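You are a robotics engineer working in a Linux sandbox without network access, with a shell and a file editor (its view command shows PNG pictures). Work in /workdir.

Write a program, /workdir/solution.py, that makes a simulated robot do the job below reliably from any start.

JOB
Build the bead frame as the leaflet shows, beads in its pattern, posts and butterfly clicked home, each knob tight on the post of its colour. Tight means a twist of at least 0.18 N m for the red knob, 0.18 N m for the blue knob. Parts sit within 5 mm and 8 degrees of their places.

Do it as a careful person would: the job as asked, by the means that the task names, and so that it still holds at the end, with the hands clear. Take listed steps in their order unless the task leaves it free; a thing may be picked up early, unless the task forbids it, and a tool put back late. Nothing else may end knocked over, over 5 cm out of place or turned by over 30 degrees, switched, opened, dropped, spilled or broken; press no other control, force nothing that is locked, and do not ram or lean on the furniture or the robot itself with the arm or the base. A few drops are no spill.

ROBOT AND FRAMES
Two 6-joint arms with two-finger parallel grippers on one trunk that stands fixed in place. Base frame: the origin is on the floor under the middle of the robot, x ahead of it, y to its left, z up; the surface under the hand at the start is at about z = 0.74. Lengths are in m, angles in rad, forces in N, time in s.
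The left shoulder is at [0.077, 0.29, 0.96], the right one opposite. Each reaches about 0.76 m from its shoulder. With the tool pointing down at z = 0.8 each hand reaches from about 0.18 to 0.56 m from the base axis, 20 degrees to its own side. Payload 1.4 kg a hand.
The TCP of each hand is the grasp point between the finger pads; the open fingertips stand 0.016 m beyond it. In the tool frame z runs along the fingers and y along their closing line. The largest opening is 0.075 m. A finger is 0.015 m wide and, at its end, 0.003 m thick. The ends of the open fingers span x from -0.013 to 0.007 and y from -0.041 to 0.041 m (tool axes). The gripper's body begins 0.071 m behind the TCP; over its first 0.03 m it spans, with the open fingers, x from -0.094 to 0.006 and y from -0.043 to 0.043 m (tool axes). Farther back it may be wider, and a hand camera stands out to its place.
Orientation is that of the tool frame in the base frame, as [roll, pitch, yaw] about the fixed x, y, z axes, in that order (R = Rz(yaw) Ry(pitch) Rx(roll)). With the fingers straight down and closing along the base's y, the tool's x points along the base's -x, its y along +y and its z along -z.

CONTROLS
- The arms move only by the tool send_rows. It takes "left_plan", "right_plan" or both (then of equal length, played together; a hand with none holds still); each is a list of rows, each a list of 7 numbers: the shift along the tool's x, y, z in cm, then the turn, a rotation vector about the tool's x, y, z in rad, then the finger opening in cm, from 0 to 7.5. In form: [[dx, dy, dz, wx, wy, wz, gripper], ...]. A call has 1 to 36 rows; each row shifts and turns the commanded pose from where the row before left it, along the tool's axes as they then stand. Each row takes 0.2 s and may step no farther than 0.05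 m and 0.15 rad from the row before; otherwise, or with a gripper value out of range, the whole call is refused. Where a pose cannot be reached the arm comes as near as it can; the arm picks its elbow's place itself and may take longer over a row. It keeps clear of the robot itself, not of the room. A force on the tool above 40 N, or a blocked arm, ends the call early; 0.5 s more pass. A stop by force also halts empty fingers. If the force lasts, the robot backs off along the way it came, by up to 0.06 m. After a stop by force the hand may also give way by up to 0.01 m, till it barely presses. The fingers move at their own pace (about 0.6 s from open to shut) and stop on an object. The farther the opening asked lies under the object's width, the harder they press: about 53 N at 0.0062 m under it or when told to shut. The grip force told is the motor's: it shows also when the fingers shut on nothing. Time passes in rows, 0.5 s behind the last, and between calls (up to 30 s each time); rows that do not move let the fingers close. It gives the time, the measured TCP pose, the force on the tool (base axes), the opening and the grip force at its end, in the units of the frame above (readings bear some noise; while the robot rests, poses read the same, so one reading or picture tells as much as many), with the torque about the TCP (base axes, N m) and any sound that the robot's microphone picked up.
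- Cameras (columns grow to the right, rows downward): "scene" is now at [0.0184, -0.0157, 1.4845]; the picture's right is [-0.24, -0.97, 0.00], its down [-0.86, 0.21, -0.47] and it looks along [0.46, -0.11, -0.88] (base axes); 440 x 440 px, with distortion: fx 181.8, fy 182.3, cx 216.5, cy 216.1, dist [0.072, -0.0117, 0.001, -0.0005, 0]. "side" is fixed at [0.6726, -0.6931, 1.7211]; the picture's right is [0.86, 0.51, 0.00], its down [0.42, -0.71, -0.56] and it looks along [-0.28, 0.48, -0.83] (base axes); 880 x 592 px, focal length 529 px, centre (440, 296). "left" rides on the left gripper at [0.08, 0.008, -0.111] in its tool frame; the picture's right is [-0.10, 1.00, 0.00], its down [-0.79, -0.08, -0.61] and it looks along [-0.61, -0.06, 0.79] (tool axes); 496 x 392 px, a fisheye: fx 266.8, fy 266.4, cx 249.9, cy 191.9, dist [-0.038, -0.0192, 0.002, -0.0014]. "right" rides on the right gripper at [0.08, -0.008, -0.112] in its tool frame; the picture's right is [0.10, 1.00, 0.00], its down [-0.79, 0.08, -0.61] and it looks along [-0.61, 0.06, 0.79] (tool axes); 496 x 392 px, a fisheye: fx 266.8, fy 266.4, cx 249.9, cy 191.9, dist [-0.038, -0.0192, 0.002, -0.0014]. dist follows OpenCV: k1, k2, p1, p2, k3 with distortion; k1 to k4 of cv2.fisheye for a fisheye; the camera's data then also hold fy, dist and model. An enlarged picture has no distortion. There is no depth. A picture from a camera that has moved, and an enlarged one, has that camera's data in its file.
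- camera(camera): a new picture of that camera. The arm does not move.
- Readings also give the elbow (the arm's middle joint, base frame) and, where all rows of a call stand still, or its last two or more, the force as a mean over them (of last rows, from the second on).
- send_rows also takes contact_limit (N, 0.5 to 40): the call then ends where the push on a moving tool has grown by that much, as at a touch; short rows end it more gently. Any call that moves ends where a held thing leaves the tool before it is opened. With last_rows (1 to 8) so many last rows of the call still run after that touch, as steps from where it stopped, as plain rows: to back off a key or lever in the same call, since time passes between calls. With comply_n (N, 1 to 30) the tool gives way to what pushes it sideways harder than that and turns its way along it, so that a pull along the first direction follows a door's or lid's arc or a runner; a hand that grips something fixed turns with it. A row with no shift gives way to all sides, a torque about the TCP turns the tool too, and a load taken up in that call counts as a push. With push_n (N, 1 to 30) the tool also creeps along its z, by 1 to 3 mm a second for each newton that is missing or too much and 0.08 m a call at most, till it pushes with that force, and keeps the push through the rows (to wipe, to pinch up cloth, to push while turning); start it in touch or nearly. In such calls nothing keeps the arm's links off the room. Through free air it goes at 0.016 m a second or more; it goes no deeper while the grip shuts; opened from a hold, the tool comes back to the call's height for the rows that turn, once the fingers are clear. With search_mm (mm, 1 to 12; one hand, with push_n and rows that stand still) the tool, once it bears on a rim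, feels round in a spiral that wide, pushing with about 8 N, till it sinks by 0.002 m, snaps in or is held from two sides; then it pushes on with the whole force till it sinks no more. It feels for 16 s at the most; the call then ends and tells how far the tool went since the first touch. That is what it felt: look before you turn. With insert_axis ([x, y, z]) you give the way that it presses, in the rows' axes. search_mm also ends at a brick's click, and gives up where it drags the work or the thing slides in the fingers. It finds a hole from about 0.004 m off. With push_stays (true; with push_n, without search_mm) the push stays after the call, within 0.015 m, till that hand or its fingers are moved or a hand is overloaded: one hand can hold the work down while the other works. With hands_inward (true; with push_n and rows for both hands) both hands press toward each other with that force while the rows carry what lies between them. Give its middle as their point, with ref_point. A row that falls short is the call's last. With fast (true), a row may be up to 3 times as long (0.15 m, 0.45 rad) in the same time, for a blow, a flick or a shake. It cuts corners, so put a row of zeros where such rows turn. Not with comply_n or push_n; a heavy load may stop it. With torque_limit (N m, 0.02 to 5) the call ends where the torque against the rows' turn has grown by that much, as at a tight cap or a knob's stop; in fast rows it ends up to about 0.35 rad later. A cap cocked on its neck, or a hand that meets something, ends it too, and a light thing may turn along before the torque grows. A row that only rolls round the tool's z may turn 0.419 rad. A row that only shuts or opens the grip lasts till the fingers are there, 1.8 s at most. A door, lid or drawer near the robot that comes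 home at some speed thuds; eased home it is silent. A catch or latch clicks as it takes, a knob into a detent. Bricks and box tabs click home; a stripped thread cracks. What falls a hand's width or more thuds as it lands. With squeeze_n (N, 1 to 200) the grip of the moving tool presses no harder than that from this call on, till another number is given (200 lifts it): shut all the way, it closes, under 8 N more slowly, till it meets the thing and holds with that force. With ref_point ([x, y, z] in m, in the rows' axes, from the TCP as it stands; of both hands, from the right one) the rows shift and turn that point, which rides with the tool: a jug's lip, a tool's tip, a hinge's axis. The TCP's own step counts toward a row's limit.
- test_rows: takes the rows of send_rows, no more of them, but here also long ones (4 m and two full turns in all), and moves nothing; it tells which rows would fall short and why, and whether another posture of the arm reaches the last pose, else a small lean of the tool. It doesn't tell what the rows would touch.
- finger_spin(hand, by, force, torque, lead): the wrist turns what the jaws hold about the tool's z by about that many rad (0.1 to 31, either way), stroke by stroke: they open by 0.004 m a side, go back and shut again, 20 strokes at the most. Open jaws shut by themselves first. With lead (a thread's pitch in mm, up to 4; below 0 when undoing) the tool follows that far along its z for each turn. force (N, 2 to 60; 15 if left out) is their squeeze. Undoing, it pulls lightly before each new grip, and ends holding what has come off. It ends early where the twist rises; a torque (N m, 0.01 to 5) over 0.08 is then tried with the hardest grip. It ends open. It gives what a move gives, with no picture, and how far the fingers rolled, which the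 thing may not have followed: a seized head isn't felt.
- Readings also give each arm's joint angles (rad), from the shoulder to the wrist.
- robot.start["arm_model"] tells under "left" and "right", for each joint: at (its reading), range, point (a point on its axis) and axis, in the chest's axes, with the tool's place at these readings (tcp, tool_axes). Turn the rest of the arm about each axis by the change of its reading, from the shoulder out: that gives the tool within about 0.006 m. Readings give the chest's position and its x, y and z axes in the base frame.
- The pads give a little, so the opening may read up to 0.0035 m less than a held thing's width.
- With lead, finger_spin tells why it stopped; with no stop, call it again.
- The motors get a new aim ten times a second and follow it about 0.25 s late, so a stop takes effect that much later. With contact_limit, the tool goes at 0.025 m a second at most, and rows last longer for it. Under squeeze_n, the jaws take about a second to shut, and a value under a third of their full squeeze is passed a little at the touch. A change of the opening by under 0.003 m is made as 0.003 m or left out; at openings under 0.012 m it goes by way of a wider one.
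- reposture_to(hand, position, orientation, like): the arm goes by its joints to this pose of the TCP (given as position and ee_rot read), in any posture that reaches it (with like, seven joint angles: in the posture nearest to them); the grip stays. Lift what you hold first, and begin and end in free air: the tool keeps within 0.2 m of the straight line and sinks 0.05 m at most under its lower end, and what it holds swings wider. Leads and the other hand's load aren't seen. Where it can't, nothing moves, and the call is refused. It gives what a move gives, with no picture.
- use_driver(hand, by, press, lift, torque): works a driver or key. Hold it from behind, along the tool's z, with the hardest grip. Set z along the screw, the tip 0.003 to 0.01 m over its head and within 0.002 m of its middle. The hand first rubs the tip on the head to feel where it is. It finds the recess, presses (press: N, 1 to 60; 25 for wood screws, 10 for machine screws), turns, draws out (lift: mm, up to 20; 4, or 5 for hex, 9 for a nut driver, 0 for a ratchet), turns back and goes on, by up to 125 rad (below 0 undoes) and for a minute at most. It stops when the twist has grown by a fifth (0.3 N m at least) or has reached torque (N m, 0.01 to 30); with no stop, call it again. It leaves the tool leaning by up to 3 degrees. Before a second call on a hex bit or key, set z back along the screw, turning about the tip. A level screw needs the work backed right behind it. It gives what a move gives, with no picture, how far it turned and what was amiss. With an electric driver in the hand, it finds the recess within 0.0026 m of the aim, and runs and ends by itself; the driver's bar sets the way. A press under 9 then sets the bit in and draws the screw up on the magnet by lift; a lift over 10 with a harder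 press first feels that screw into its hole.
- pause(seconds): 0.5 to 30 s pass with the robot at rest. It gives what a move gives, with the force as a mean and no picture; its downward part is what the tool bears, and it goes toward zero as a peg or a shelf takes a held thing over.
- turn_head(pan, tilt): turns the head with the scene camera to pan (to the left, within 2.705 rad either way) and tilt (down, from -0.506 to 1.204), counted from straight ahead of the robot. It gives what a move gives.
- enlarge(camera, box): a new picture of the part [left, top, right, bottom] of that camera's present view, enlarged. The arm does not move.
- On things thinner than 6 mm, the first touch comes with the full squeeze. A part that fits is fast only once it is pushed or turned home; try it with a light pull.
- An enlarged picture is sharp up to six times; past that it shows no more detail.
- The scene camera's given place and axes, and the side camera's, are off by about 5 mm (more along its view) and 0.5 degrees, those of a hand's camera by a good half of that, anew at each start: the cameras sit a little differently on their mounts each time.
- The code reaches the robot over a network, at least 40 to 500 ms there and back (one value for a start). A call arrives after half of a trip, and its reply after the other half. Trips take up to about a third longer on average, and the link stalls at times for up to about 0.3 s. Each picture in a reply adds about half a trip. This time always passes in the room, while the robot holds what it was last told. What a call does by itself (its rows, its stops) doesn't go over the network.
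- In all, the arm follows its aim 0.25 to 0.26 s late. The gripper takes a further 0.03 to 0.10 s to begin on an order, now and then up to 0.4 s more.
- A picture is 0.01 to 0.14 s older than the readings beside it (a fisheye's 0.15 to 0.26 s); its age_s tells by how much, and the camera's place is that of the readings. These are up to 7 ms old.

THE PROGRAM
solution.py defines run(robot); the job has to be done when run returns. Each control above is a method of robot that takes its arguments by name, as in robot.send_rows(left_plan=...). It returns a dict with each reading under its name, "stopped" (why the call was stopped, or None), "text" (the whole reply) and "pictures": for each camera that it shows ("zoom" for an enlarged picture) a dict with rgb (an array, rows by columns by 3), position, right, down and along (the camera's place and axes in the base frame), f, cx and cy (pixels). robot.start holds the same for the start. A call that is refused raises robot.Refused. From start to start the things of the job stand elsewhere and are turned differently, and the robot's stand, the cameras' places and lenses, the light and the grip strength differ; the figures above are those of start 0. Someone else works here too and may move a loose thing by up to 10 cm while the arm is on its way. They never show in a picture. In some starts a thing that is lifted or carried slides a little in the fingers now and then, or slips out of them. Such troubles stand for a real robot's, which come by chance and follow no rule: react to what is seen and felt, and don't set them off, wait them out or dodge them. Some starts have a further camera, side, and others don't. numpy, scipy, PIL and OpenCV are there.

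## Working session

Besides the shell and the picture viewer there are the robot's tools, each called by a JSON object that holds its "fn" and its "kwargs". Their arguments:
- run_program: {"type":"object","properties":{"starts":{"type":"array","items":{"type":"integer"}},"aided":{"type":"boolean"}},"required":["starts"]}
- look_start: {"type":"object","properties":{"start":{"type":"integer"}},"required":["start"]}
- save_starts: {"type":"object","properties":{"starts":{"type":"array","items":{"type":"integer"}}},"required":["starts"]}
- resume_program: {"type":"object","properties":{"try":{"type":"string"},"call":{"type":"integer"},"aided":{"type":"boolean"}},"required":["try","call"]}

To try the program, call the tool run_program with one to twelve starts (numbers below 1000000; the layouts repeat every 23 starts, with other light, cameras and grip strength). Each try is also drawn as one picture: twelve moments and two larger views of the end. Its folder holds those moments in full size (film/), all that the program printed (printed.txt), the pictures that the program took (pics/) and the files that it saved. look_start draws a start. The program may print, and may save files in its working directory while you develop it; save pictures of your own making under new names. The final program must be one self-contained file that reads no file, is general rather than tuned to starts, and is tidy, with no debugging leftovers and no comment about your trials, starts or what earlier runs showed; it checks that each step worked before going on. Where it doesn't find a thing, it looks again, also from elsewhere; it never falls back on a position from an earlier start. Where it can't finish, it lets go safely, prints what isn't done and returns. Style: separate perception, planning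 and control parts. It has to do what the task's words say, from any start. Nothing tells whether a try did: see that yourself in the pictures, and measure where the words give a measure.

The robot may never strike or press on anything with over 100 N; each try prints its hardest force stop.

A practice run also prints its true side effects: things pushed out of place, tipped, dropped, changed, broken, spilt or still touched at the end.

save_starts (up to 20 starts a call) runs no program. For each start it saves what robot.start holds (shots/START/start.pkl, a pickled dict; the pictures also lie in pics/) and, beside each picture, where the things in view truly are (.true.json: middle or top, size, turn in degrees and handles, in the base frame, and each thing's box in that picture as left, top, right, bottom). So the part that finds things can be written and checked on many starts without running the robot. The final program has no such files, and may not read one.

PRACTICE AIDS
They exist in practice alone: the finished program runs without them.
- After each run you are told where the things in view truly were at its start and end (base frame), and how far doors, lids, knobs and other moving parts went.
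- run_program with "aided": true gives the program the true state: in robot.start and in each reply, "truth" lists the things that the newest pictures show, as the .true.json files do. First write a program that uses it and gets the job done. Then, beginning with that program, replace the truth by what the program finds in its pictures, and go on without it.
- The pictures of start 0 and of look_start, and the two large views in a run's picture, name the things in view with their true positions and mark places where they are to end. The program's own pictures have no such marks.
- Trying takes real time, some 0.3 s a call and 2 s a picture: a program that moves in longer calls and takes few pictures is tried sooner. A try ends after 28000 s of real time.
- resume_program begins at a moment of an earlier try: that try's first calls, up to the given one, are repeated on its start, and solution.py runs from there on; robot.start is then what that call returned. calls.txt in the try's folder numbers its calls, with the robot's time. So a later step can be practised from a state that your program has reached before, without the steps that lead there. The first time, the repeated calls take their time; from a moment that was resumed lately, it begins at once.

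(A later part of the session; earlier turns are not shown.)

```bash
cd /workdir && cat src/h_workshop.py
```

```text
# ======================================================================================
# The workshop: the looks and moves that every step is made of.
# ======================================================================================

ASTRAY = 0.025                           # a thing found farther than this from where it was seen needs a new plan


def box_corners(low, high):
    return np.array(list(itertools.product(*zip(low, high))), float)


def corners_of(thing):
    return apply(thing.pose, np.vstack([solid.bounds for solid in thing.shape.solids]))


def stray(shape, a, b):
    """How far the shape's farthest point moves from one pose to the other."""
    return np.linalg.norm(apply(a, shape.corners) - apply(b, shape.corners), axis=1).max()


def nearest_twin(thing, pose):
    """The turn that leaves the thing looking the same and brings it nearest to the pose."""
    twins = thing.shape.twins
    if thing.shape.order > 4:
        twins = twins[::thing.shape.order]
        rest = inverse(thing.pose)[None] @ pose
        twins = np.array([twin @ turn(Z * heading(inverse(twin) @ rest[0])) for twin in twins])
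    return min(twins, key=lambda twin: gap(thing.pose @ twin, pose)[1])


class Workshop:
    """Knows what is where on the table, and handles single things."""

    def __init__(self, robot):
        self.robot = robot
        self.arms = {hand: Arm(robot, hand) for hand in SIDES}
        self.models = {hand: arm.model for hand, arm in self.arms.items()}
        self.cameras = Cameras(robot, self.arms)
        self.things, self.table, self.base, self.pattern, self.leaflet_seen = [], None, None, None, None
        self.margin = 0.035

    def others(self, *things):
        return [thing for thing in self.things if thing not in things]

    def loose(self, kind):
        return [thing for thing in self.things if thing.kind == kind and thing.seat is None]

    def stands_of(self, thing):
        return [stand for stand in self.loose("stand") if in_stand(thing) and overlaps(thing, [stand], 0.002)]

    def nearest_arm(self, point):
        return min(self.arms.values(), key=lambda arm: arm.model.reach(point))

    def room(self, arm, margin=None):
        things = self.others(arm.load.thing) if arm.load else self.things
        load = arm.load and (arm.load.thing, arm.load.pose)
        return Room(arm.model, things, max(arm.width, arm.opening), load, margin or self.margin)

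    # ---- moving ----

    def go(self, arm, joints):
        """Moves to a posture by a roomy way; failing that, it first edges out of where it is, then takes a narrow way."""
        route = self.room(arm).path(arm.joints, joints)
        if route is None and self.back_away(arm, 0.0, self.margin):
            route = self.room(arm).path(arm.joints, joints)
        for margin in (0.012, 0.005):
            route = self.room(arm, margin).path(arm.joints, joints) if route is None else route
        if route is None:
            raise Trouble(f"there is no clear way for the {arm.hand} arm")
        arm.follow(route)

    def travel(self, arm, joints):
        """Moves one arm through the open, with the other out of its way."""
        for other in self.arms.values():
            if other is not arm:
                self.park(other)
        self.go(arm, joints)

    def park(self, arm):
        """Takes the arm out of the head's view; a load stays over the table."""
        if arm.load:
            self.go(arm, WAITING)
        elif not arm.parked:
            self.go(arm, PARKED)

    def set_fingers(self, arm, opening):
        """Opens or shuts empty fingers, at a place where nothing is in their way."""
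        rooms = [Room(arm.model, self.things, width) for width in np.linspace(arm.width, opening, 5)]
        if min(room.clearance(arm.joints[None])[0] for room in rooms) < 0.007:
            self.travel(arm, WAITING)
        arm.fingers(opening)

    def back_away(self, arm, least=0.01, roomy=ROOMY):
        way = self.room(arm).way_out(arm.pose, least, roomy)
        if way is not None:
            arm.glide(way)
        return way is not None

    # ---- looking ----

    def view_from_above(self):
        for arm in self.arms.values():
            self.park(arm)
        tiles = [box_corners((x, y, TABLE), (x + 0.42, y + 0.42, TABLE)) for x in (0.1, 0.5) for y in (-1.0, -0.6, -0.2, 0.2)]
        return top_view([self.cameras.look("scene", tile, 0.01) for tile in tiles])

    def read_leaflet(self):
        tiles = [box_corners((0.6, y, TABLE), (0.8, y + 0.6, TABLE + 0.3)) for y in (-0.75, -0.2)]
        axes = LOOKING_DOWN @ turn(X * 50 * DEG)[:3, :3]
        pose, _ = find_leaflet(stitch([self.cameras.look("scene", tile) for tile in tiles], axes, 600, (450, 220), (850, 420)))
        halves = [apply(pose @ SHEET_POSE, box_corners((0, y, 0), (0, y + SHEET[0] / 2, SHEET[1]))) for y in (-SHEET[0] / 2, 0)]
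        views = [self.cameras.look("scene", half, 0.02) for half in halves]
        return read_pattern(stitch(views, axes, 1000, (750, 350), (1400, 700)), pose)

    def survey(self):
        """Reads the leaflet, and finds the table and what lies on it."""
        for arm in self.arms.values():
            if not arm.parked:
                arm.follow(np.array([arm.joints, np.r_[arm.joints[0], PARKED[1:]], PARKED]))
        for pan, tilt in ((0.0, 0.85), (0.25, 0.7), (-0.3, 0.7), HEAD):
            self.cameras.turn_head(pan, tilt)
            self.pattern, pose = self.read_leaflet()
            if self.pattern:
                break
        self.cameras.turn_head(*HEAD)
        top = self.view_from_above()
        self.table = find_table(top)
        self.leaflet_seen = level(pose)
        self.things = find_kit(top, [Thing("leaflet", self.leaflet_seen)], self.table)
        if not self.pattern or not self.loose("base"):
            raise Trouble("the leaflet's pattern or the base is not to be made out")
        self.base = self.loose("base")[0]

    def look_again(self):
        """Finds the frame anew, and the loose things that have left their places."""
        top, leaflet = self.view_from_above(), self.loose("leaflet")[0]
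        correction = self.cameras.pose("scene") @ inverse(self.cameras.head)
        leaflet.pose = grounded(correction @ self.leaflet_seen, self.leaflet_seen, leaflet.shape, top.eye)
        held = [arm.load.thing for arm in self.arms.values() if arm.load]
        built = [thing for thing in self.things if thing.seat is not None]
        kept = [thing for thing in self.others(self.base, *built)
                if thing is leaflet or thing in held or still_there(top, thing, self.others(thing))]
        if self.base not in held:
            pose = find_frame(top, self.frame_solids(built), self.base.pose, kept, self.table)
            if pose is None:
                raise Trouble("the frame is not to be found")
            self.set_base(pose)
        self.things = find_kit(top, kept + [self.base] + built, self.table, fallen=True)

    def search(self, kind):
        """A further part of this kind, or None. The hands' cameras look for it, first where the head sees least."""
        points, bodies = map_points(TABLE + 0.015)[::10, ::10].reshape(-1, 3), bodies_of(self.things)
        free = np.min([solid.distance(apply(inverse(pose), points)) for pose, solid in bodies], axis=0) > 0.01
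        points = points[free & on_table(points, self.table) & (reaches(self.models, points).min(1) < 0.75)]
        unseen = np.where(hidden(self.cameras.pose("scene")[:3, 3], points, bodies + self.cameras.blinds("scene")), 1, 0.05)
        near = np.linalg.norm(points[:, None] - points, axis=2) < 0.12
        for _ in range(14):
            middle = np.argmax(near @ unseen)
            arm = self.nearest_arm(points[middle])
            sought = points[near[middle] & (unseen > 0.3 * unseen[near[middle]].max())]
            for joints in lookouts(self.room(arm), sought, self.things, 1, 0.35):
                if self.room(arm).path(arm.joints, joints) is not None:
                    self.travel(arm, joints)
                    view = self.cameras.look(arm.hand, sought, 0.1)
                    if found := find_kind(view, kind, 1, self.things, self.table, fallen=True):
                        return found[0]
                    unseen[(sample(view.valid, view.pixels(points)) > 0.99) & ~hidden(view.eye, points, bodies + view.blinds)] *= 0.02
            unseen[near[middle]] *= 0.4
        return None

    def make_sure(self, thing):
        """Looks from near by how a thing lies; false if it is not to be seen there."""
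        arm = self.nearest_arm(thing.centre)
        for _ in self.viewpoints(arm, thing, 2, here=False):
            view = self.cameras.look(arm.hand, corners_of(thing), 0.03)
            for found in find_kind(view, thing.kind, 1, self.others(thing), self.table, fallen=True):
                log('  made sure', thing.kind, round(lean(thing.pose) / DEG), round(lean(found.pose) / DEG), round(found.merit, 2), mm(np.r_[found.centre - thing.centre, 0, 0, 0]))
                thing.pose, thing.sure = found.pose, True
                return True
        return False

    def calibrate(self, count):
        """Shows the base to all cameras, to learn how the arms and the cameras truly stand."""
        base, calibration = self.base, self.cameras.calibration
        others = bodies_of(self.others(base))
        for arm in self.arms.values():
            self.park(arm)
        overview = self.cameras.look("scene", corners_of(base), 0.02)
        first = fit_outline([overview], base.shape.solids, base.pose, spread(base.pose, [0.01] * 3, [0.03] * 3), others)
        if first.support < 0.5:
            raise Trouble("the base is not where it was seen")
        calibration.new_place(base.pose)
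        calibration.add("scene", overview, first)

        def unmoved():
            again = self.cameras.look("scene", corners_of(base), 0.02)
            pose = again.pose @ inverse(overview.pose) @ first.pose
            fit = fit_outline([again], base.shape.solids, pose, spread(pose, [0.0003] * 3, [0.001] * 3), others, 2.0)
            log('  unmoved', round(fit.merit, 2), round(first.merit, 2), fit.seen)
            return fit.seen > 60 and fit.merit > 0.8 * first.merit

        for arm in self.arms.values():
            todo = lookouts(self.room(arm), apply(base.pose, base.shape.skin[::25]), self.others(base), count)
            while todo:
                joints = todo.pop(int(np.argmin([np.abs(joints - arm.joints).max() for joints in todo])))
                if self.room(arm).path(arm.joints, joints) is None:
                    continue
                self.travel(arm, joints)
                view = self.cameras.look(arm.hand, corners_of(base), 0.04)
                if not unmoved():
                    self.park(arm)
                    if not unmoved():
                        raise Trouble("the base has been moved")
                doubt = spread(base.pose, [0.012] * 3, [0.05] * 3, pivot=view.eye)
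                start = rough_match(view, base.shape.solids, base.pose, doubt, others)
                fit = fit_outline([view], base.shape.solids, base.pose, doubt, others, 16.0, start)
                if fit.support > 0.5:
                    calibration.add(arm.hand, view, fit)
                    base.pose = calibration.solve()

    def measure(self, name, solids, pose, others, doubts, turns=(0,), also=()):
        """Fits solids to a new view, within the first of the doubts that will do, and then to close-ups if it is coarse.

        also holds views from other cameras that count as well.
        """
        corners = apply(pose, np.vstack([solid.bounds for solid in solids]))
        view, best = self.cameras.look(name, corners, 0.014), None
        for doubt in doubts:
            fit = locate([view, *also], solids, pose, doubt, others, turns)
            if best is None or fit.merit > (best[0].merit + 1) / 2 or fit.support > 0.5 > best[0].support:
                best = fit, doubt
            if best[0].merit > 0.85:
                break
        fit, doubt = best
        if fit.support < 0.5 or fit.seen < 15:
            return None
        if view.focal < 1.8 * self.cameras.lenses[name]["f"]:
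            return self.refine(name, solids, pose, others, doubt, fit.pose, fit.pose, also)
        return fit.pose

    def refine(self, name, solids, pose, others, doubt, start, otherwise=None, also=()):
        views = self.cameras.close_ups(name, [(start, solid) for solid in solids], others)
        fit = views and fit_outline([*views, *also], solids, pose, doubt, others, 8.0, start)
        return fit.pose if fit and fit.support > 0.55 else otherwise

    def examine(self, name, thing, *doubts, also=()):
        """The thing's pose in a new view of the place where it should be, or None."""
        turns = np.array([0, 1, -1]) * 15 * DEG if "knob" in thing.kind else (0,)
        pose = self.measure(name, thing.shape.details, thing.pose, bodies_of(self.others(thing)), doubts, turns, also)
        return None if pose is None else pose @ nearest_twin(Thing(thing.kind, pose), thing.pose)

    def find_again(self, arm, thing):
        """Measures a resting thing with the hand's camera; false if it is not seen about where it was."""
        tilt = 0.05 if thing.kind in STAND_DEPTH else 0.01
        if thing.seat is None:
            foot = apply(thing.pose, thing.shape.corners)[:, 2].min()
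            floors = [TABLE + STAND_TOP - STAND_DEPTH[thing.kind]] if in_stand(thing) else []
            floors += [] if self.stands_of(thing) and floors else [TABLE]
            thing.pose = raised(thing.pose, min((floor - foot for floor in floors), key=abs))
        pose = self.examine(arm.hand, thing, spread(thing.pose, (0.003, 0.003, 0.002), (0.006, 0.006, 0.06), pivot=thing.centre),
                            spread(thing.pose, (0.007, 0.007, 0.003), (tilt, tilt, 0.2), pivot=thing.centre))
        if pose is not None:
            thing.pose = pose
        return pose is not None

    def viewpoints(self, arm, thing, count, here=True):
        """Pauses here where the arm is, and then at further places from which its camera sees the thing."""
        if here and not arm.parked:
            yield
        points = apply(thing.pose, thing.shape.skin[::len(thing.shape.skin) // 40 + 1])
        for joints in lookouts(self.room(arm), points, self.others(thing), count, 0.3):
            if self.room(arm).path(arm.joints, joints) is not None:
                self.travel(arm, joints)
                yield

    def check_load(self, arm, also=()):
        """Measures how the load sits between the fingers. It may have swung about the pads, or slid, mostly downward."""
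        load, tool = arm.load, arm.pose
        axes = tool[:3, :3] @ spins(1, np.arctan2(-tool[2, 0], -tool[2, 2]))
        pose = self.examine(arm.hand, load.thing, *(
            spread(load.thing.pose, (aside, 0.001, down), (0.008, swing, 0.008), axes, tool[:3, 3]) for aside, down, swing in (
                (0.0015, 0.0015, 0.02), (0.0015, 0.002, 0.15), (0.003, 0.010, 0.05), (0.010, 0.015, 0.2))), also=also)
        if pose is not None:
            load.thing.pose, load.pose = pose, inverse(arm.pose) @ pose
        return pose is not None

    def hangs(self, arm, stand, height):
        """Whether the stand is seen so far above the table rather than on it."""
        view = self.cameras.look(arm.hand, corners_of(stand), 0.02)
        others = [(arm.load.thing.pose, solid) for solid in arm.load.thing.shape.solids]
        resting, hanging = (locate([view], stand.shape.solids, pose, spread(pose, [0.003] * 3, [tilt] * 3, pivot=arm.pose[:3, 3]), others)
                            for pose, tilt in ((stand.pose, 0.01), (raised(stand.pose, height), 0.05)))
        return hanging.pose[2, 3] > TABLE + 0.012 and hanging.merit > max(0.55, resting.merit + 0.15)

    def head_views(self, thing):
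        """A view of the thing from the head, set right by the frame that it also shows; none if that is hidden."""
        view = self.cameras.look("scene", np.vstack([corners_of(thing), corners_of(self.base)]), 0.01)
        doubt = spread(self.base.pose, [0.003] * 3, [0.003] * 3)
        fit = fit_outline([view], self.base.shape.solids, self.base.pose, doubt, bodies_of(self.others(self.base)))
        log('  head view', mm(difference(fit.pose, self.base.pose)), round(fit.support, 2), fit.seen)
        view.pose, view.play = self.base.pose @ inverse(fit.pose) @ view.pose, 0.001
        return [view] if fit.support > 0.6 and fit.seen > 60 else []

    def watch_load(self, arm):
        """Measures with the head's camera where a long load is, at the height that the arm gives it."""
        load = arm.load
        pose = self.examine("scene", load.thing, spread(load.thing.pose, (0.003, 0.003, 0.0005), (0.003, 0.003, 0.02)))
        if pose is not None:
            load.thing.pose, load.pose = pose, inverse(arm.pose) @ pose
        return pose is not None

    def set_base(self, pose):
        self.base.pose = pose
        for thing in self.things:
            if thing.seat is not None:
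                thing.pose = pose @ thing.seat

    def frame_solids(self, parts):
        return self.base.shape.solids + [Solid(apply(thing.seat, solid.corners), solid.colour)
                                         for thing in parts for solid in thing.shape.details]

    def check_frame(self, name, just_seen=False):
        """Measures the base, with the posts and the rail if they are on it."""
        firm = [thing for thing in self.things if thing.seat is not None and thing.kind.endswith(("post", "rail"))]
        solids = self.frame_solids(firm)
        others, guess = bodies_of(self.others(self.base, *firm)), level(self.base.pose)
        doubt = spread(guess, (0.004, 0.004, 0.002), (0.006, 0.006, 0.015))
        pose = self.refine(name, solids, guess, others, doubt, self.base.pose) if just_seen else None
        if pose is None:
            pose = self.measure(name, solids, guess, others, [doubt])
        if pose is not None:
            self.set_base(pose)
        return pose is not None

    # ---- handling ----

    def grip(self, plan):
        """Comes up to the thing, looking twice whether it is still there, and shuts the fingers on it."""
        arm, thing, seen = self.arms[plan.hand], plan.thing, plan.thing.centre
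        self.set_fingers(arm, opening_for(plan.width))
        room, tool = self.room(arm), thing.pose @ plan.grasp
        stops = [inverse(tool) @ stop for least in (0.065, 0.03) if (stop := room.way_out(tool, least)) is not None]
        if not stops:
            raise Trouble(f"there is no way in to the {thing.kind}")
        self.travel(arm, arm.model.solve(tool @ stops[0]))
        found = self.find_again(arm, thing)
        if found and len(stops) > 1 and np.linalg.norm(thing.centre - seen) < ASTRAY:
            arm.creep(thing.pose @ plan.grasp @ stops[1])
            found = self.find_again(arm, thing)
        if not found or np.linalg.norm(thing.centre - seen) > ASTRAY:
            thing.failed_grasps.append(plan.grasp)
            thing.sure = found
            raise Trouble(f"the {thing.kind} is not where it was seen")
        tool = thing.pose @ plan.grasp
        arm.creep(*between(tool @ stops[-1], tool, 4))
        log('  gripping', mm(difference(arm.pose, tool)))
        if gap(arm.pose, tool)[0] < 0.007:
            arm.fingers(0)
        if abs(arm.width + 0.0015 - plan.width) > 0.005:
            thing.failed_grasps.append(plan.grasp)
            raise Trouble(f"the {arm.hand} hand has missed the {thing.kind}")
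        return arm

    def take(self, plan):
        """Grips the thing and lifts it clear; if it sticks in its stand, both are set down again."""
        arm, thing = self.grip(plan), plan.thing
        tool, stands, middle = thing.pose @ plan.grasp, self.stands_of(thing), thing.centre
        lifted = raised(tool, lift_height(thing))
        way = wriggle(tool, thing) if in_stand(thing) else between(tool, lifted, 4)[:-1]
        arm.load = Load(thing, inverse(plan.grasp), plan.width)
        arm.glide(*way, lifted)
        if gap(arm.pose, lifted)[0] > 0.008:
            arm.creep(lifted, lifted)
        if stands and self.hangs(arm, stands[0], (arm.pose - tool)[2, 3]):
            arm.glide(tool, step=0.006)
            thing.failed_grasps.append(plan.grasp)
            self.let_go(arm)
            raise Trouble(f"the {thing.kind} sticks in its stand")
        if stands and self.check_load(arm) and (slid := (arm.pose - tool)[2, 3] - (thing.centre - middle)[2]) > 0.004:
            log('SLID', slid)
            arm.glide(raised(lifted, slid))
        return arm

    def let_go(self, arm):
        """Opens the fingers a little and backs away."""
        arm.load = None
        arm.fingers(opening_for(arm.width, 0.0055))
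        self.back_away(arm, 0.03)

    def put_down(self, arm, pose):
        self.travel(arm, arm.model.solve(raised(pose, 0.028) @ inverse(arm.load.pose)))
        self.check_load(arm)
        tool = pose @ inverse(arm.load.pose)
        lowest = min(apply(tool, solid.corners)[:, 2].min() for solid in gripper_solids(arm.width) + camera_solids(arm.hand))
        tool = raised(tool, max(-0.002, TABLE + 0.001 - lowest))
        arm.creep(raised(tool, 0.018), raised(tool, 0.010))
        arm.glide(tool, step=0.005)
        log('  putting', mm(difference(arm.pose, tool)))
        if gap(arm.pose, tool)[0] > 0.015:
            raise Trouble(f"the {arm.hand} hand does not get down to the table")
        thing = arm.load.thing
        arm.relax()
        arm.fingers(opening_for(arm.load.width, 0.0015))
        self.robot.pause(seconds=1)
        self.let_go(arm)
        thing.pose = settled(thing.shape, pose)
        if not any(self.find_again(arm, thing) for _ in self.viewpoints(arm, thing, 1)):
            thing.sure = False
            raise Trouble(f"the {thing.kind} has not stayed where it was put")

    def draw_nearer(self, thing):
        """Rakes a far thing over the table with the fingertips or a tall load; false if they cannot get there."""
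        arm = self.nearest_arm(thing.centre)
        for _ in range(3):
            plan, seen = rake(arm.model, thing, self.others(thing, arm.load and arm.load.thing), arm.load), thing.centre
            if plan is None:
                return False
            tools, way = plan
            if not arm.load:
                self.set_fingers(arm, 0)
            self.travel(arm, arm.model.solve(tools[0]))
            if not self.find_again(arm, thing):
                thing.sure = False
                raise Trouble(f"the {thing.kind} is not where it was seen")
            if np.linalg.norm(thing.centre - seen) < 0.004:
                break
        tools = frame(thing.centre - seen) @ tools
        log('  rake', thing.kind, thing.centre.round(3), round(np.arccos(-tools[0, 2, 2]) / DEG), apply(tools[0], Z * FINGERTIP) - thing.centre, way)
        arm.creep(*tools[1:])
        thing.pose = frame(way) @ thing.pose
        if not self.find_again(arm, thing):
            raise Trouble(f"the {thing.kind} has not come along")
        return True

    def recover(self):
        """Gets the hands clear after a mishap, and looks at the table anew."""
        for arm in self.arms.values():
            if arm.load and arm.width < arm.load.width - 0.008:
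                self.things.remove(arm.load.thing)
                arm.load = None
            if not arm.parked:
                if not arm.load and arm.opening == 0:
                    arm.fingers(opening_for(arm.width, 0.006))
                self.back_away(arm, 0.0)
        self.look_again()
```

```bash
cd /workdir && sed -n 1,330p src/f_planning.py
```

```text
# ======================================================================================
# Planning: clearances, paths, grasps, and where to put things.
# ======================================================================================

ROOMY, TIGHT = 0.013, 0.0015             # clearance in free moves, and the least next to a part
SPARE = 0.009                            # between an open finger and the part it is about to take
ALOFT = np.array([[0.0, 1.3, 1.3, 1.57], [0.3, 1.0, 0.9, 1.57]])         # middle joints that carry the hand over the frame
JOINT_LEVERS = np.array([0.45, 0.45, 0.35, 0.22, 0.16, 0.12])
FINGER_SKIN = np.vstack([skin(gripper_solids(0)[2:3], 0.006), skin(gripper_solids(0)[3:4], 0.010)])
HAND_SKIN = {hand: np.vstack([skin(PALM, 0.013), skin(camera_solids(hand), 0.008)]) for hand in SIDES}
RANDOM = np.random.default_rng(0)
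TRUNK = {hand: trunk_bodies(hand) for hand in SIDES}


def strain(model, tools):
    """A cost for tool poses that bring joints near the ends of their ranges; infinite beyond them."""
    margin = model.slack(model.solve(tools))
    return np.where(margin > 0.05, 3 * np.clip(1 - margin / 0.3, 0, 1) ** 2, np.inf)


def raised(poses, height):
    return shift(z=height) @ poses


class Room:
    """What one arm has to keep clear of, with its fingers so far open and perhaps a load (thing, pose in the tool)."""

    def __init__(self, model, things, opening, load=None, margin=ROOMY):
        self.model, self.margin, self.far = model, margin, margin + 0.012
        finger = FINGER_SKIN + Y * opening / 2
        self.hand = np.vstack([finger, finger * (1, -1, 1), HAND_SKIN[model.hand]])
        self.points = np.vstack([self.hand, apply(load[1], load[0].shape.skin)]) if load else self.hand
        self.bodies = bodies_of(things) + TRUNK[model.hand]
        boxes = np.array([apply(pose, solid.bounds) for pose, solid in self.bodies])
        self.low, self.high = boxes.min(1) - self.far, boxes.max(1) + self.far

    def clearance(self, joints):
        """The distance to the nearest obstacle for each posture."""
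        tools, (_, elbow, end, wrist, motor) = forward(self.model.hand, joints)
        links = [elbow + (end - elbow) * t for t in (0.3, 0.5, 0.7, 0.85, 1)] + [(end + wrist) / 2, wrist, motor]
        tools, links = self.model.root @ tools, apply(self.model.root, np.stack(links, 1))
        least, inner = np.full(len(joints), self.far), (tools[:, 0, 3] < 0.37) & (tools[:, 2, 3] < 0.92)
        if inner.any():
            read = forward(self.model.hand, self.model.rough_reading(joints[inner]))[0]
            least[inner] = np.minimum(self.far, 0.004 + 3 * BUMPER.distance(apply(read, self.hand[::3])).min(1))
        for points, radius in ((apply(tools, self.points), 0.0), (links, 0.053)):
            low, high = points.min(1) - radius, points.max(1) + radius
            least = np.minimum(least, low[:, 2] - TABLE)
            close = ((low[None] < self.high[:, None]) & (high[None] > self.low[:, None])).all(-1)
            for i in np.flatnonzero(close.any(1)):
                (pose, solid), rows = self.bodies[i], np.flatnonzero(close[i])
                some = points[rows]
                row, column = np.nonzero(((some > self.low[i] - radius) & (some < self.high[i] + radius)).all(-1))
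                np.minimum.at(least, rows[row], solid.distance(apply(inverse(pose), some[row, column])) - radius)
        return least

    def clearance_at(self, tools, slack=0.03):
        """The same for tool poses; negative where one is out of reach."""
        joints = self.model.solve(np.reshape(tools, (-1, 4, 4)))
        return np.where(self.model.slack(joints) > slack, self.clearance(joints), -1)

    def way_out(self, tool, least=0.03, roomy=ROOMY):
        """The end of a straight move from a tight place into the open, or None."""
        back, inward = -tool[:3, 2], tool[:3, 0]
        steps = np.r_[0, 0.006, np.arange(0.012, 0.14 if roomy == ROOMY else 0.2, 0.012)]
        slack = min(0.03, self.model.slack(self.model.solve(tool)) - 0.02)
        for way in (back, Z, unit(back + Z), unit(back + inward), inward):
            tools = np.array([frame(way * step) @ tool for step in steps])
            clear = self.clearance_at(tools[:7], slack)
            if not (clear[-1] > roomy and least <= steps[6]) and clear[1:].min() > min(0, clear[0] - 0.001):
                clear = np.r_[clear, self.clearance_at(tools[7:], slack)]
            passable = np.cumprod(clear >= min(clear[0] - 0.0005, 0.003)) > 0
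            free = np.flatnonzero(passable & (clear > roomy) & (steps[:len(clear)] >= least))
            if len(free):
                return tools[free[0]]
        return None

    def exits(self, start, goal):
        """Postures that are likely to lead out of tight places, or over everything."""
        tools = self.model.tool(np.array([start, goal]))
        steps = (0.03, 0.06, 0.1, 0.17, 0.25)
        beside = [frame(way * step) @ tool for tool in tools for step in steps
                  for aside in (tool[:3, 0], -tool[:3, 0], -tool[:3, 2]) for way in (aside, unit(Z + aside))]
        above = [raised(tool, step) for tool in tools for step in steps]
        aloft = [np.r_[joints[0], pitches, joints[5]] for joints in np.linspace(start, goal, 4) for pitches in ALOFT]
        return np.vstack([self.model.solve(np.array(beside + above)), aloft])

    def path(self, start, goal):
        """Postures that lead from start to goal through the open, or None.

        It tries the shortest route through scattered postures; where that is blocked, ways near by get a toll.
        """
        ends = self.clearance(np.array([start, goal])) - 0.001

        def spare(joints):
            allowed = np.full(len(joints), self.margin)
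            for end, clear in zip((start, goal), ends):
                away = np.linalg.norm((joints - end) * JOINT_LEVERS, axis=1)
                allowed = np.minimum(allowed, clear + 0.03 * away + 0.12 * np.maximum(away - 0.08, 0))
            return self.clearance(joints) - allowed

        def blockage(a, b):
            joints = np.linspace(a, b, int(np.linalg.norm((a - b) * JOINT_LEVERS) / 0.010) + 3)
            for some in (joints[2::5], joints):
                if (room := spare(some)).min() < 0:
                    return some[np.argmin(room)]
            return None

        def toll(place):
            away = np.linalg.norm((nodes - place) * JOINT_LEVERS, axis=1)
            return 0.04 * (away[:, None] + away - lengths < 0.015)

        verdicts = {(0, 1): blockage(start, goal)}
        nodes, more = np.array([start, goal]), self.exits(start, goal)
        if verdicts[0, 1] is None:
            return nodes
        for scatter in (0.15, 0.25, 0.35, 0.5, 0.7):
            middles = start + (goal - start) * np.clip(RANDOM.uniform(-0.2, 1.2, (90, 1)), 0, 1)
            more = np.vstack([more, middles + RANDOM.normal(size=middles.shape) * scatter * (0.7, 1, 1, 1, 0.5, 1)])
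            nodes, more = np.vstack([nodes, more[(self.model.slack(more) > 0.07) & (spare(more) > 0.001)]]), more[:0]
            lengths = np.linalg.norm((nodes[:, None] - nodes) * JOINT_LEVERS, axis=2)
            costs = lengths + 0.02 + sum(toll(place) for place in verdicts.values() if place is not None)
            for _ in range(70):
                for (i, j), place in verdicts.items():
                    costs[i, j] = costs[j, i] = lengths[i, j] if place is None else np.inf
                before = dijkstra(costs, indices=0, return_predecessors=True)[1]
                if before[1] < 0:
                    break
                route = [1]
                while route[0] != 0:
                    route.insert(0, before[route[0]])
                for edge in (tuple(sorted(pair)) for pair in zip(route, route[1:])):
                    if edge not in verdicts:
                        verdicts[edge] = blockage(nodes[edge[0]], nodes[edge[1]])
                    if verdicts[edge] is not None:
                        costs += toll(verdicts[edge])
                        break
                else:
                    return nodes[route]
        return None


@functools.lru_cache
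def grasps_of(kind):
    """All ways to hold a part: the tool's poses in its frame, the widths between the pads, and costs."""
    poses, widths, costs = [], [], []
    angles = np.arange(0, 360, 5) * DEG
    for (point, axis, width, cost), sign in itertools.product(SHAPES[kind].pinches, (1, -1)):
        down = -Z if abs(axis[2]) < 0.5 else X
        axes = np.c_[np.cross(sign * axis, down), sign * axis, down] @ spins(1, angles)
        for short, extra in ((0, 0), (0.005, 0.4), (0.009, 1.5), (0.0125, 3)):
            poses += [frame(point - short * a[:, 2], a) for a in axes]
            widths += [width] * len(axes)
            costs += [cost + extra] * len(axes)
    poses, costs = np.array(poses), np.array(costs)
    if SHAPES[kind].tall:                                       # the camera should see past a tall part to its foot
        eyes = unit(apply(poses, CAMERA_PLACE[None])[:, 0])
        costs += 4 * np.clip(1 - np.hypot(eyes[:, 0], eyes[:, 1]) / 0.3, 0, 1)
    return poses, np.array(widths), costs


def slant_cost(tools, most=70 * DEG):
    slant = np.arccos(np.clip(-tools[..., 2, 2], -1, 1))
    return np.where(slant < most, slant ** 2, np.inf)


class Goal:
    """Where a part is to go: its equal end poses, and how far above them it comes in.

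    slide: how far it may slide down by itself. slant: how far from straight down the hand may point.
    """

    def __init__(self, poses, rise, slide=0.0, slant=70 * DEG):
        self.poses, self.rise, self.slide, self.slant = np.array(poses), rise, slide, slant


class Transfer:
    """A plan to take a thing with one hand and bring it to one of a goal's poses."""

    def __init__(self, cost, hand, thing, grasp, width, end):
        self.cost, self.hand, self.thing, self.grasp, self.width, self.end = cost, hand, thing, grasp, width, end


class Load:
    """A thing in a hand: its pose in the tool frame, and its width between the pads."""

    def __init__(self, thing, pose, width):
        self.thing, self.pose, self.width, self.failures = thing, pose, width, 0


def opening_for(width, spare=SPARE):
    return min(WIDEST, width + 2 * spare)


def in_stand(thing):
    return thing.kind in STAND_DEPTH and lean(thing.pose) < 0.5


def lift_height(thing):
    """How far a thing must rise to come free of the table, or of the stand it is in."""
    return STAND_DEPTH[thing.kind] + 0.016 if in_stand(thing) else 0.024


def wriggle(tool, thing):
    """Tool poses that draw a part slowly out of its stand, rocking it about its foot so that it does not wedge."""
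    foot = frame(thing.centre - Z * (thing.shape.centre[2] - STAND_DEPTH[thing.kind] / 2))
    heights = np.arange(0.0013, STAND_DEPTH[thing.kind] + 0.005, 0.0013)
    return [nudged(foot, np.array([0, 0, height, 0.018 * np.sin(1.1 * i), 0.018 * np.cos(1.1 * i), 0])) @ inverse(foot) @ tool
            for i, height in enumerate(heights)]


def tightness(clearance):
    return 3 * max(0, 1 - clearance / 0.008) ** 2 if clearance > TIGHT else np.inf


class Planner:
    """Chooses hand and grasp for one thing among the others."""

    def __init__(self, models, thing, others):
        self.models, self.thing, self.others = models, thing, others
        grasps, self.widths, costs = grasps_of(thing.kind)
        tools = thing.pose @ grasps
        tips = apply(tools, np.array([(x, 0, z) for x, z, _ in FINGER[:2]]))[..., 2].min(1)
        tips -= np.abs(tools[:, 2, 1]) * (self.widths / 2 + SPARE + 0.003)
        rises = np.maximum(0, TABLE + 0.0025 - tips)                             # that keep the fingertips off the table
        self.grasps, self.costs = grasps.copy(), costs + np.where(rises < 0.007, 500 * rises, np.inf)
        self.grasps[:, :3, 3] += np.outer(rises, thing.pose[2, :3])
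        for failed in thing.failed_grasps:
            self.costs = self.costs + 2.0 * (np.einsum("nij,ij->n", self.grasps[:, :3, :3], failed[:3, :3]) > 2.85)
        self.taking, self.placing = {}, {}

    def taking_cost(self, hand, index):
        """The cost of the tightness around a grasp where the thing is now."""
        if (hand, index) not in self.taking:
            tool, width = self.thing.pose @ self.grasps[index], self.widths[index]
            room = Room(self.models[hand], self.others + [self.thing], opening_for(width))
            cost = tightness(room.clearance_at(tool)[0] + (0.002 if width > 0.058 else 0))
            if cost < np.inf:
                lifted = between(tool, raised(tool, lift_height(self.thing)), 2)
                if Room(self.models[hand], self.others, width).clearance_at(lifted).min() < TIGHT or room.way_out(tool) is None:
                    cost = np.inf
            self.taking[hand, index] = cost
        return self.taking[hand, index]

    def descent(self, hand, grasp, width, end, goal):
        """The cost of bringing the thing down to an end pose, and how far above it the hand has to let go."""
        tool = end @ grasp
        key = (hand, width, goal.rise) + tuple(np.round(tool[:3].ravel(), 4) + 0.0)
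        if key not in self.placing:
            heights = np.linspace(goal.rise + 0.008, 0, int(goal.rise / 0.008) + 2)
            room = Room(self.models[hand], self.others, opening_for(width, 0.005))
            clear = room.clearance_at(np.array([raised(tool, h) for h in heights]))
            limits = np.where(heights <= goal.slide, 0.005, TIGHT) if goal.slide else TIGHT
            count = int(np.cumprod(clear > limits).sum())
            cost, above = np.inf, heights[max(count - 1, 0)]
            if count and above <= goal.slide:
                placed = Thing(self.thing.kind, end)
                if Room(self.models[hand], self.others + [placed], opening_for(width, 0.005)).way_out(raised(tool, above), 0.01) is not None:
                    cost = tightness(clear[:count].min()) + 25 * above
            self.placing[key] = cost, above
        return self.placing[key]

    def end_costs(self, hand, grasps, goal):
        """The costs of posture for each grasp (rows) at each of the goal's poses (columns)."""
        tools = goal.poses[None] @ grasps[:, None]
        costs = slant_cost(tools, goal.slant)
        some = np.isfinite(costs)
        costs[some] += np.maximum(*(strain(self.models[hand], raised(tools[some], h)) for h in (goal.slide, goal.rise + 0.012)))
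        return costs

    def transfer(self, goal, hands=SIDES, effort=250):
        """The best direct way to bring the thing to the goal, or None."""
        options = []
        tools = self.thing.pose @ self.grasps
        for hand in hands:
            costs = self.costs + slant_cost(tools)
            usable = np.flatnonzero(np.isfinite(costs))
            costs[usable] += np.maximum(*(strain(self.models[hand], raised(tools[usable], h)) for h in (0, lift_height(self.thing))))
            usable = usable[np.isfinite(costs[usable])]
            totals = costs[usable, None] + self.end_costs(hand, self.grasps[usable], goal)
            options += [(totals[i, j], hand, usable[i], j) for i, j in zip(*np.nonzero(np.isfinite(totals)))]
        best, spent = None, len(self.taking) + len(self.placing)
        for cost, hand, index, j in sorted(options):
            work = len(self.taking) + len(self.placing) - spent
            if best and (cost + 25 * max(0, goal.slide - 0.04) > best.cost - 0.1 or work > effort / 3) or work > effort:
                break
            cost += self.taking_cost(hand, index)
            if cost < (best.cost if best else np.inf):
                cost += self.descent(hand, self.grasps[index], self.widths[index], goal.poses[j], goal)[0]
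                if cost < (best.cost if best else np.inf):
                    best = Transfer(cost, hand, self.thing, self.grasps[index], self.widths[index], goal.poses[j])
        return best

    def best_end(self, hand, grasp, width, goal):
        """The goal's pose that suits a thing already held by this grasp, or None."""
        costs = self.end_costs(hand, grasp[None], goal)[0]
        totals = [(costs[j] + self.descent(hand, grasp, width, goal.poses[j], goal)[0], j)
                  for j in np.argsort(costs)[:16] if costs[j] < np.inf]
        return goal.poses[min(totals)[1]] if totals and min(totals)[0] < np.inf else None


HOVER = 0.008                            # a part waits this far above the place where it first touches
RAIL_SEAT = BASE_TOP - TENON + POST_TOP
ROD_TOP = BASE_TOP - ROD_DEPTH + ROD_LENGTH
KNOB_REACH = 0.355                       # from the shoulder, for a hand that points straight down on a knob


class Step:
    """One part to build in, with its seat on the base.

    depth: how far it goes down from its first touch. short: how far above its seat a light push leaves it.
    slide and slant are those of its goal.
    """

    def __init__(self, kind, x, z, depth, short=0.0, slide=0.0, slant=70 * DEG):
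        self.kind, self.seat, self.depth, self.short = kind, shift(x, 0, z), depth, short
        self.slide, self.slant, self.clicks = slide, slant, kind.endswith(("post", "butterfly"))
        self.part, self.clicked, self.setbacks = None, False, 0

    def goal(self, base):
        return Goal(base @ self.seat @ SHAPES[self.kind].twins, self.depth + HOVER, self.slide, self.slant)


def building_steps(pattern):
    """The leaflet's steps in their order."""
    steps = [Step("rod", x, BASE_TOP - ROD_DEPTH, ROD_DEPTH) for x in ROD_PLACES]
    for layer, kinds in enumerate(pattern):
        z = BASE_TOP + layer * BEAD_HEIGHT
        steps += [Step(kind, x, z, ROD_TOP - z, slide=ROD_TOP - z - 0.025) for kind, x in zip(kinds, ROD_PLACES)]
    steps += [Step(colour + " post", x, BASE_TOP - TENON, TENON, 0.001) for colour, x in POST_PLACES.items()]
```

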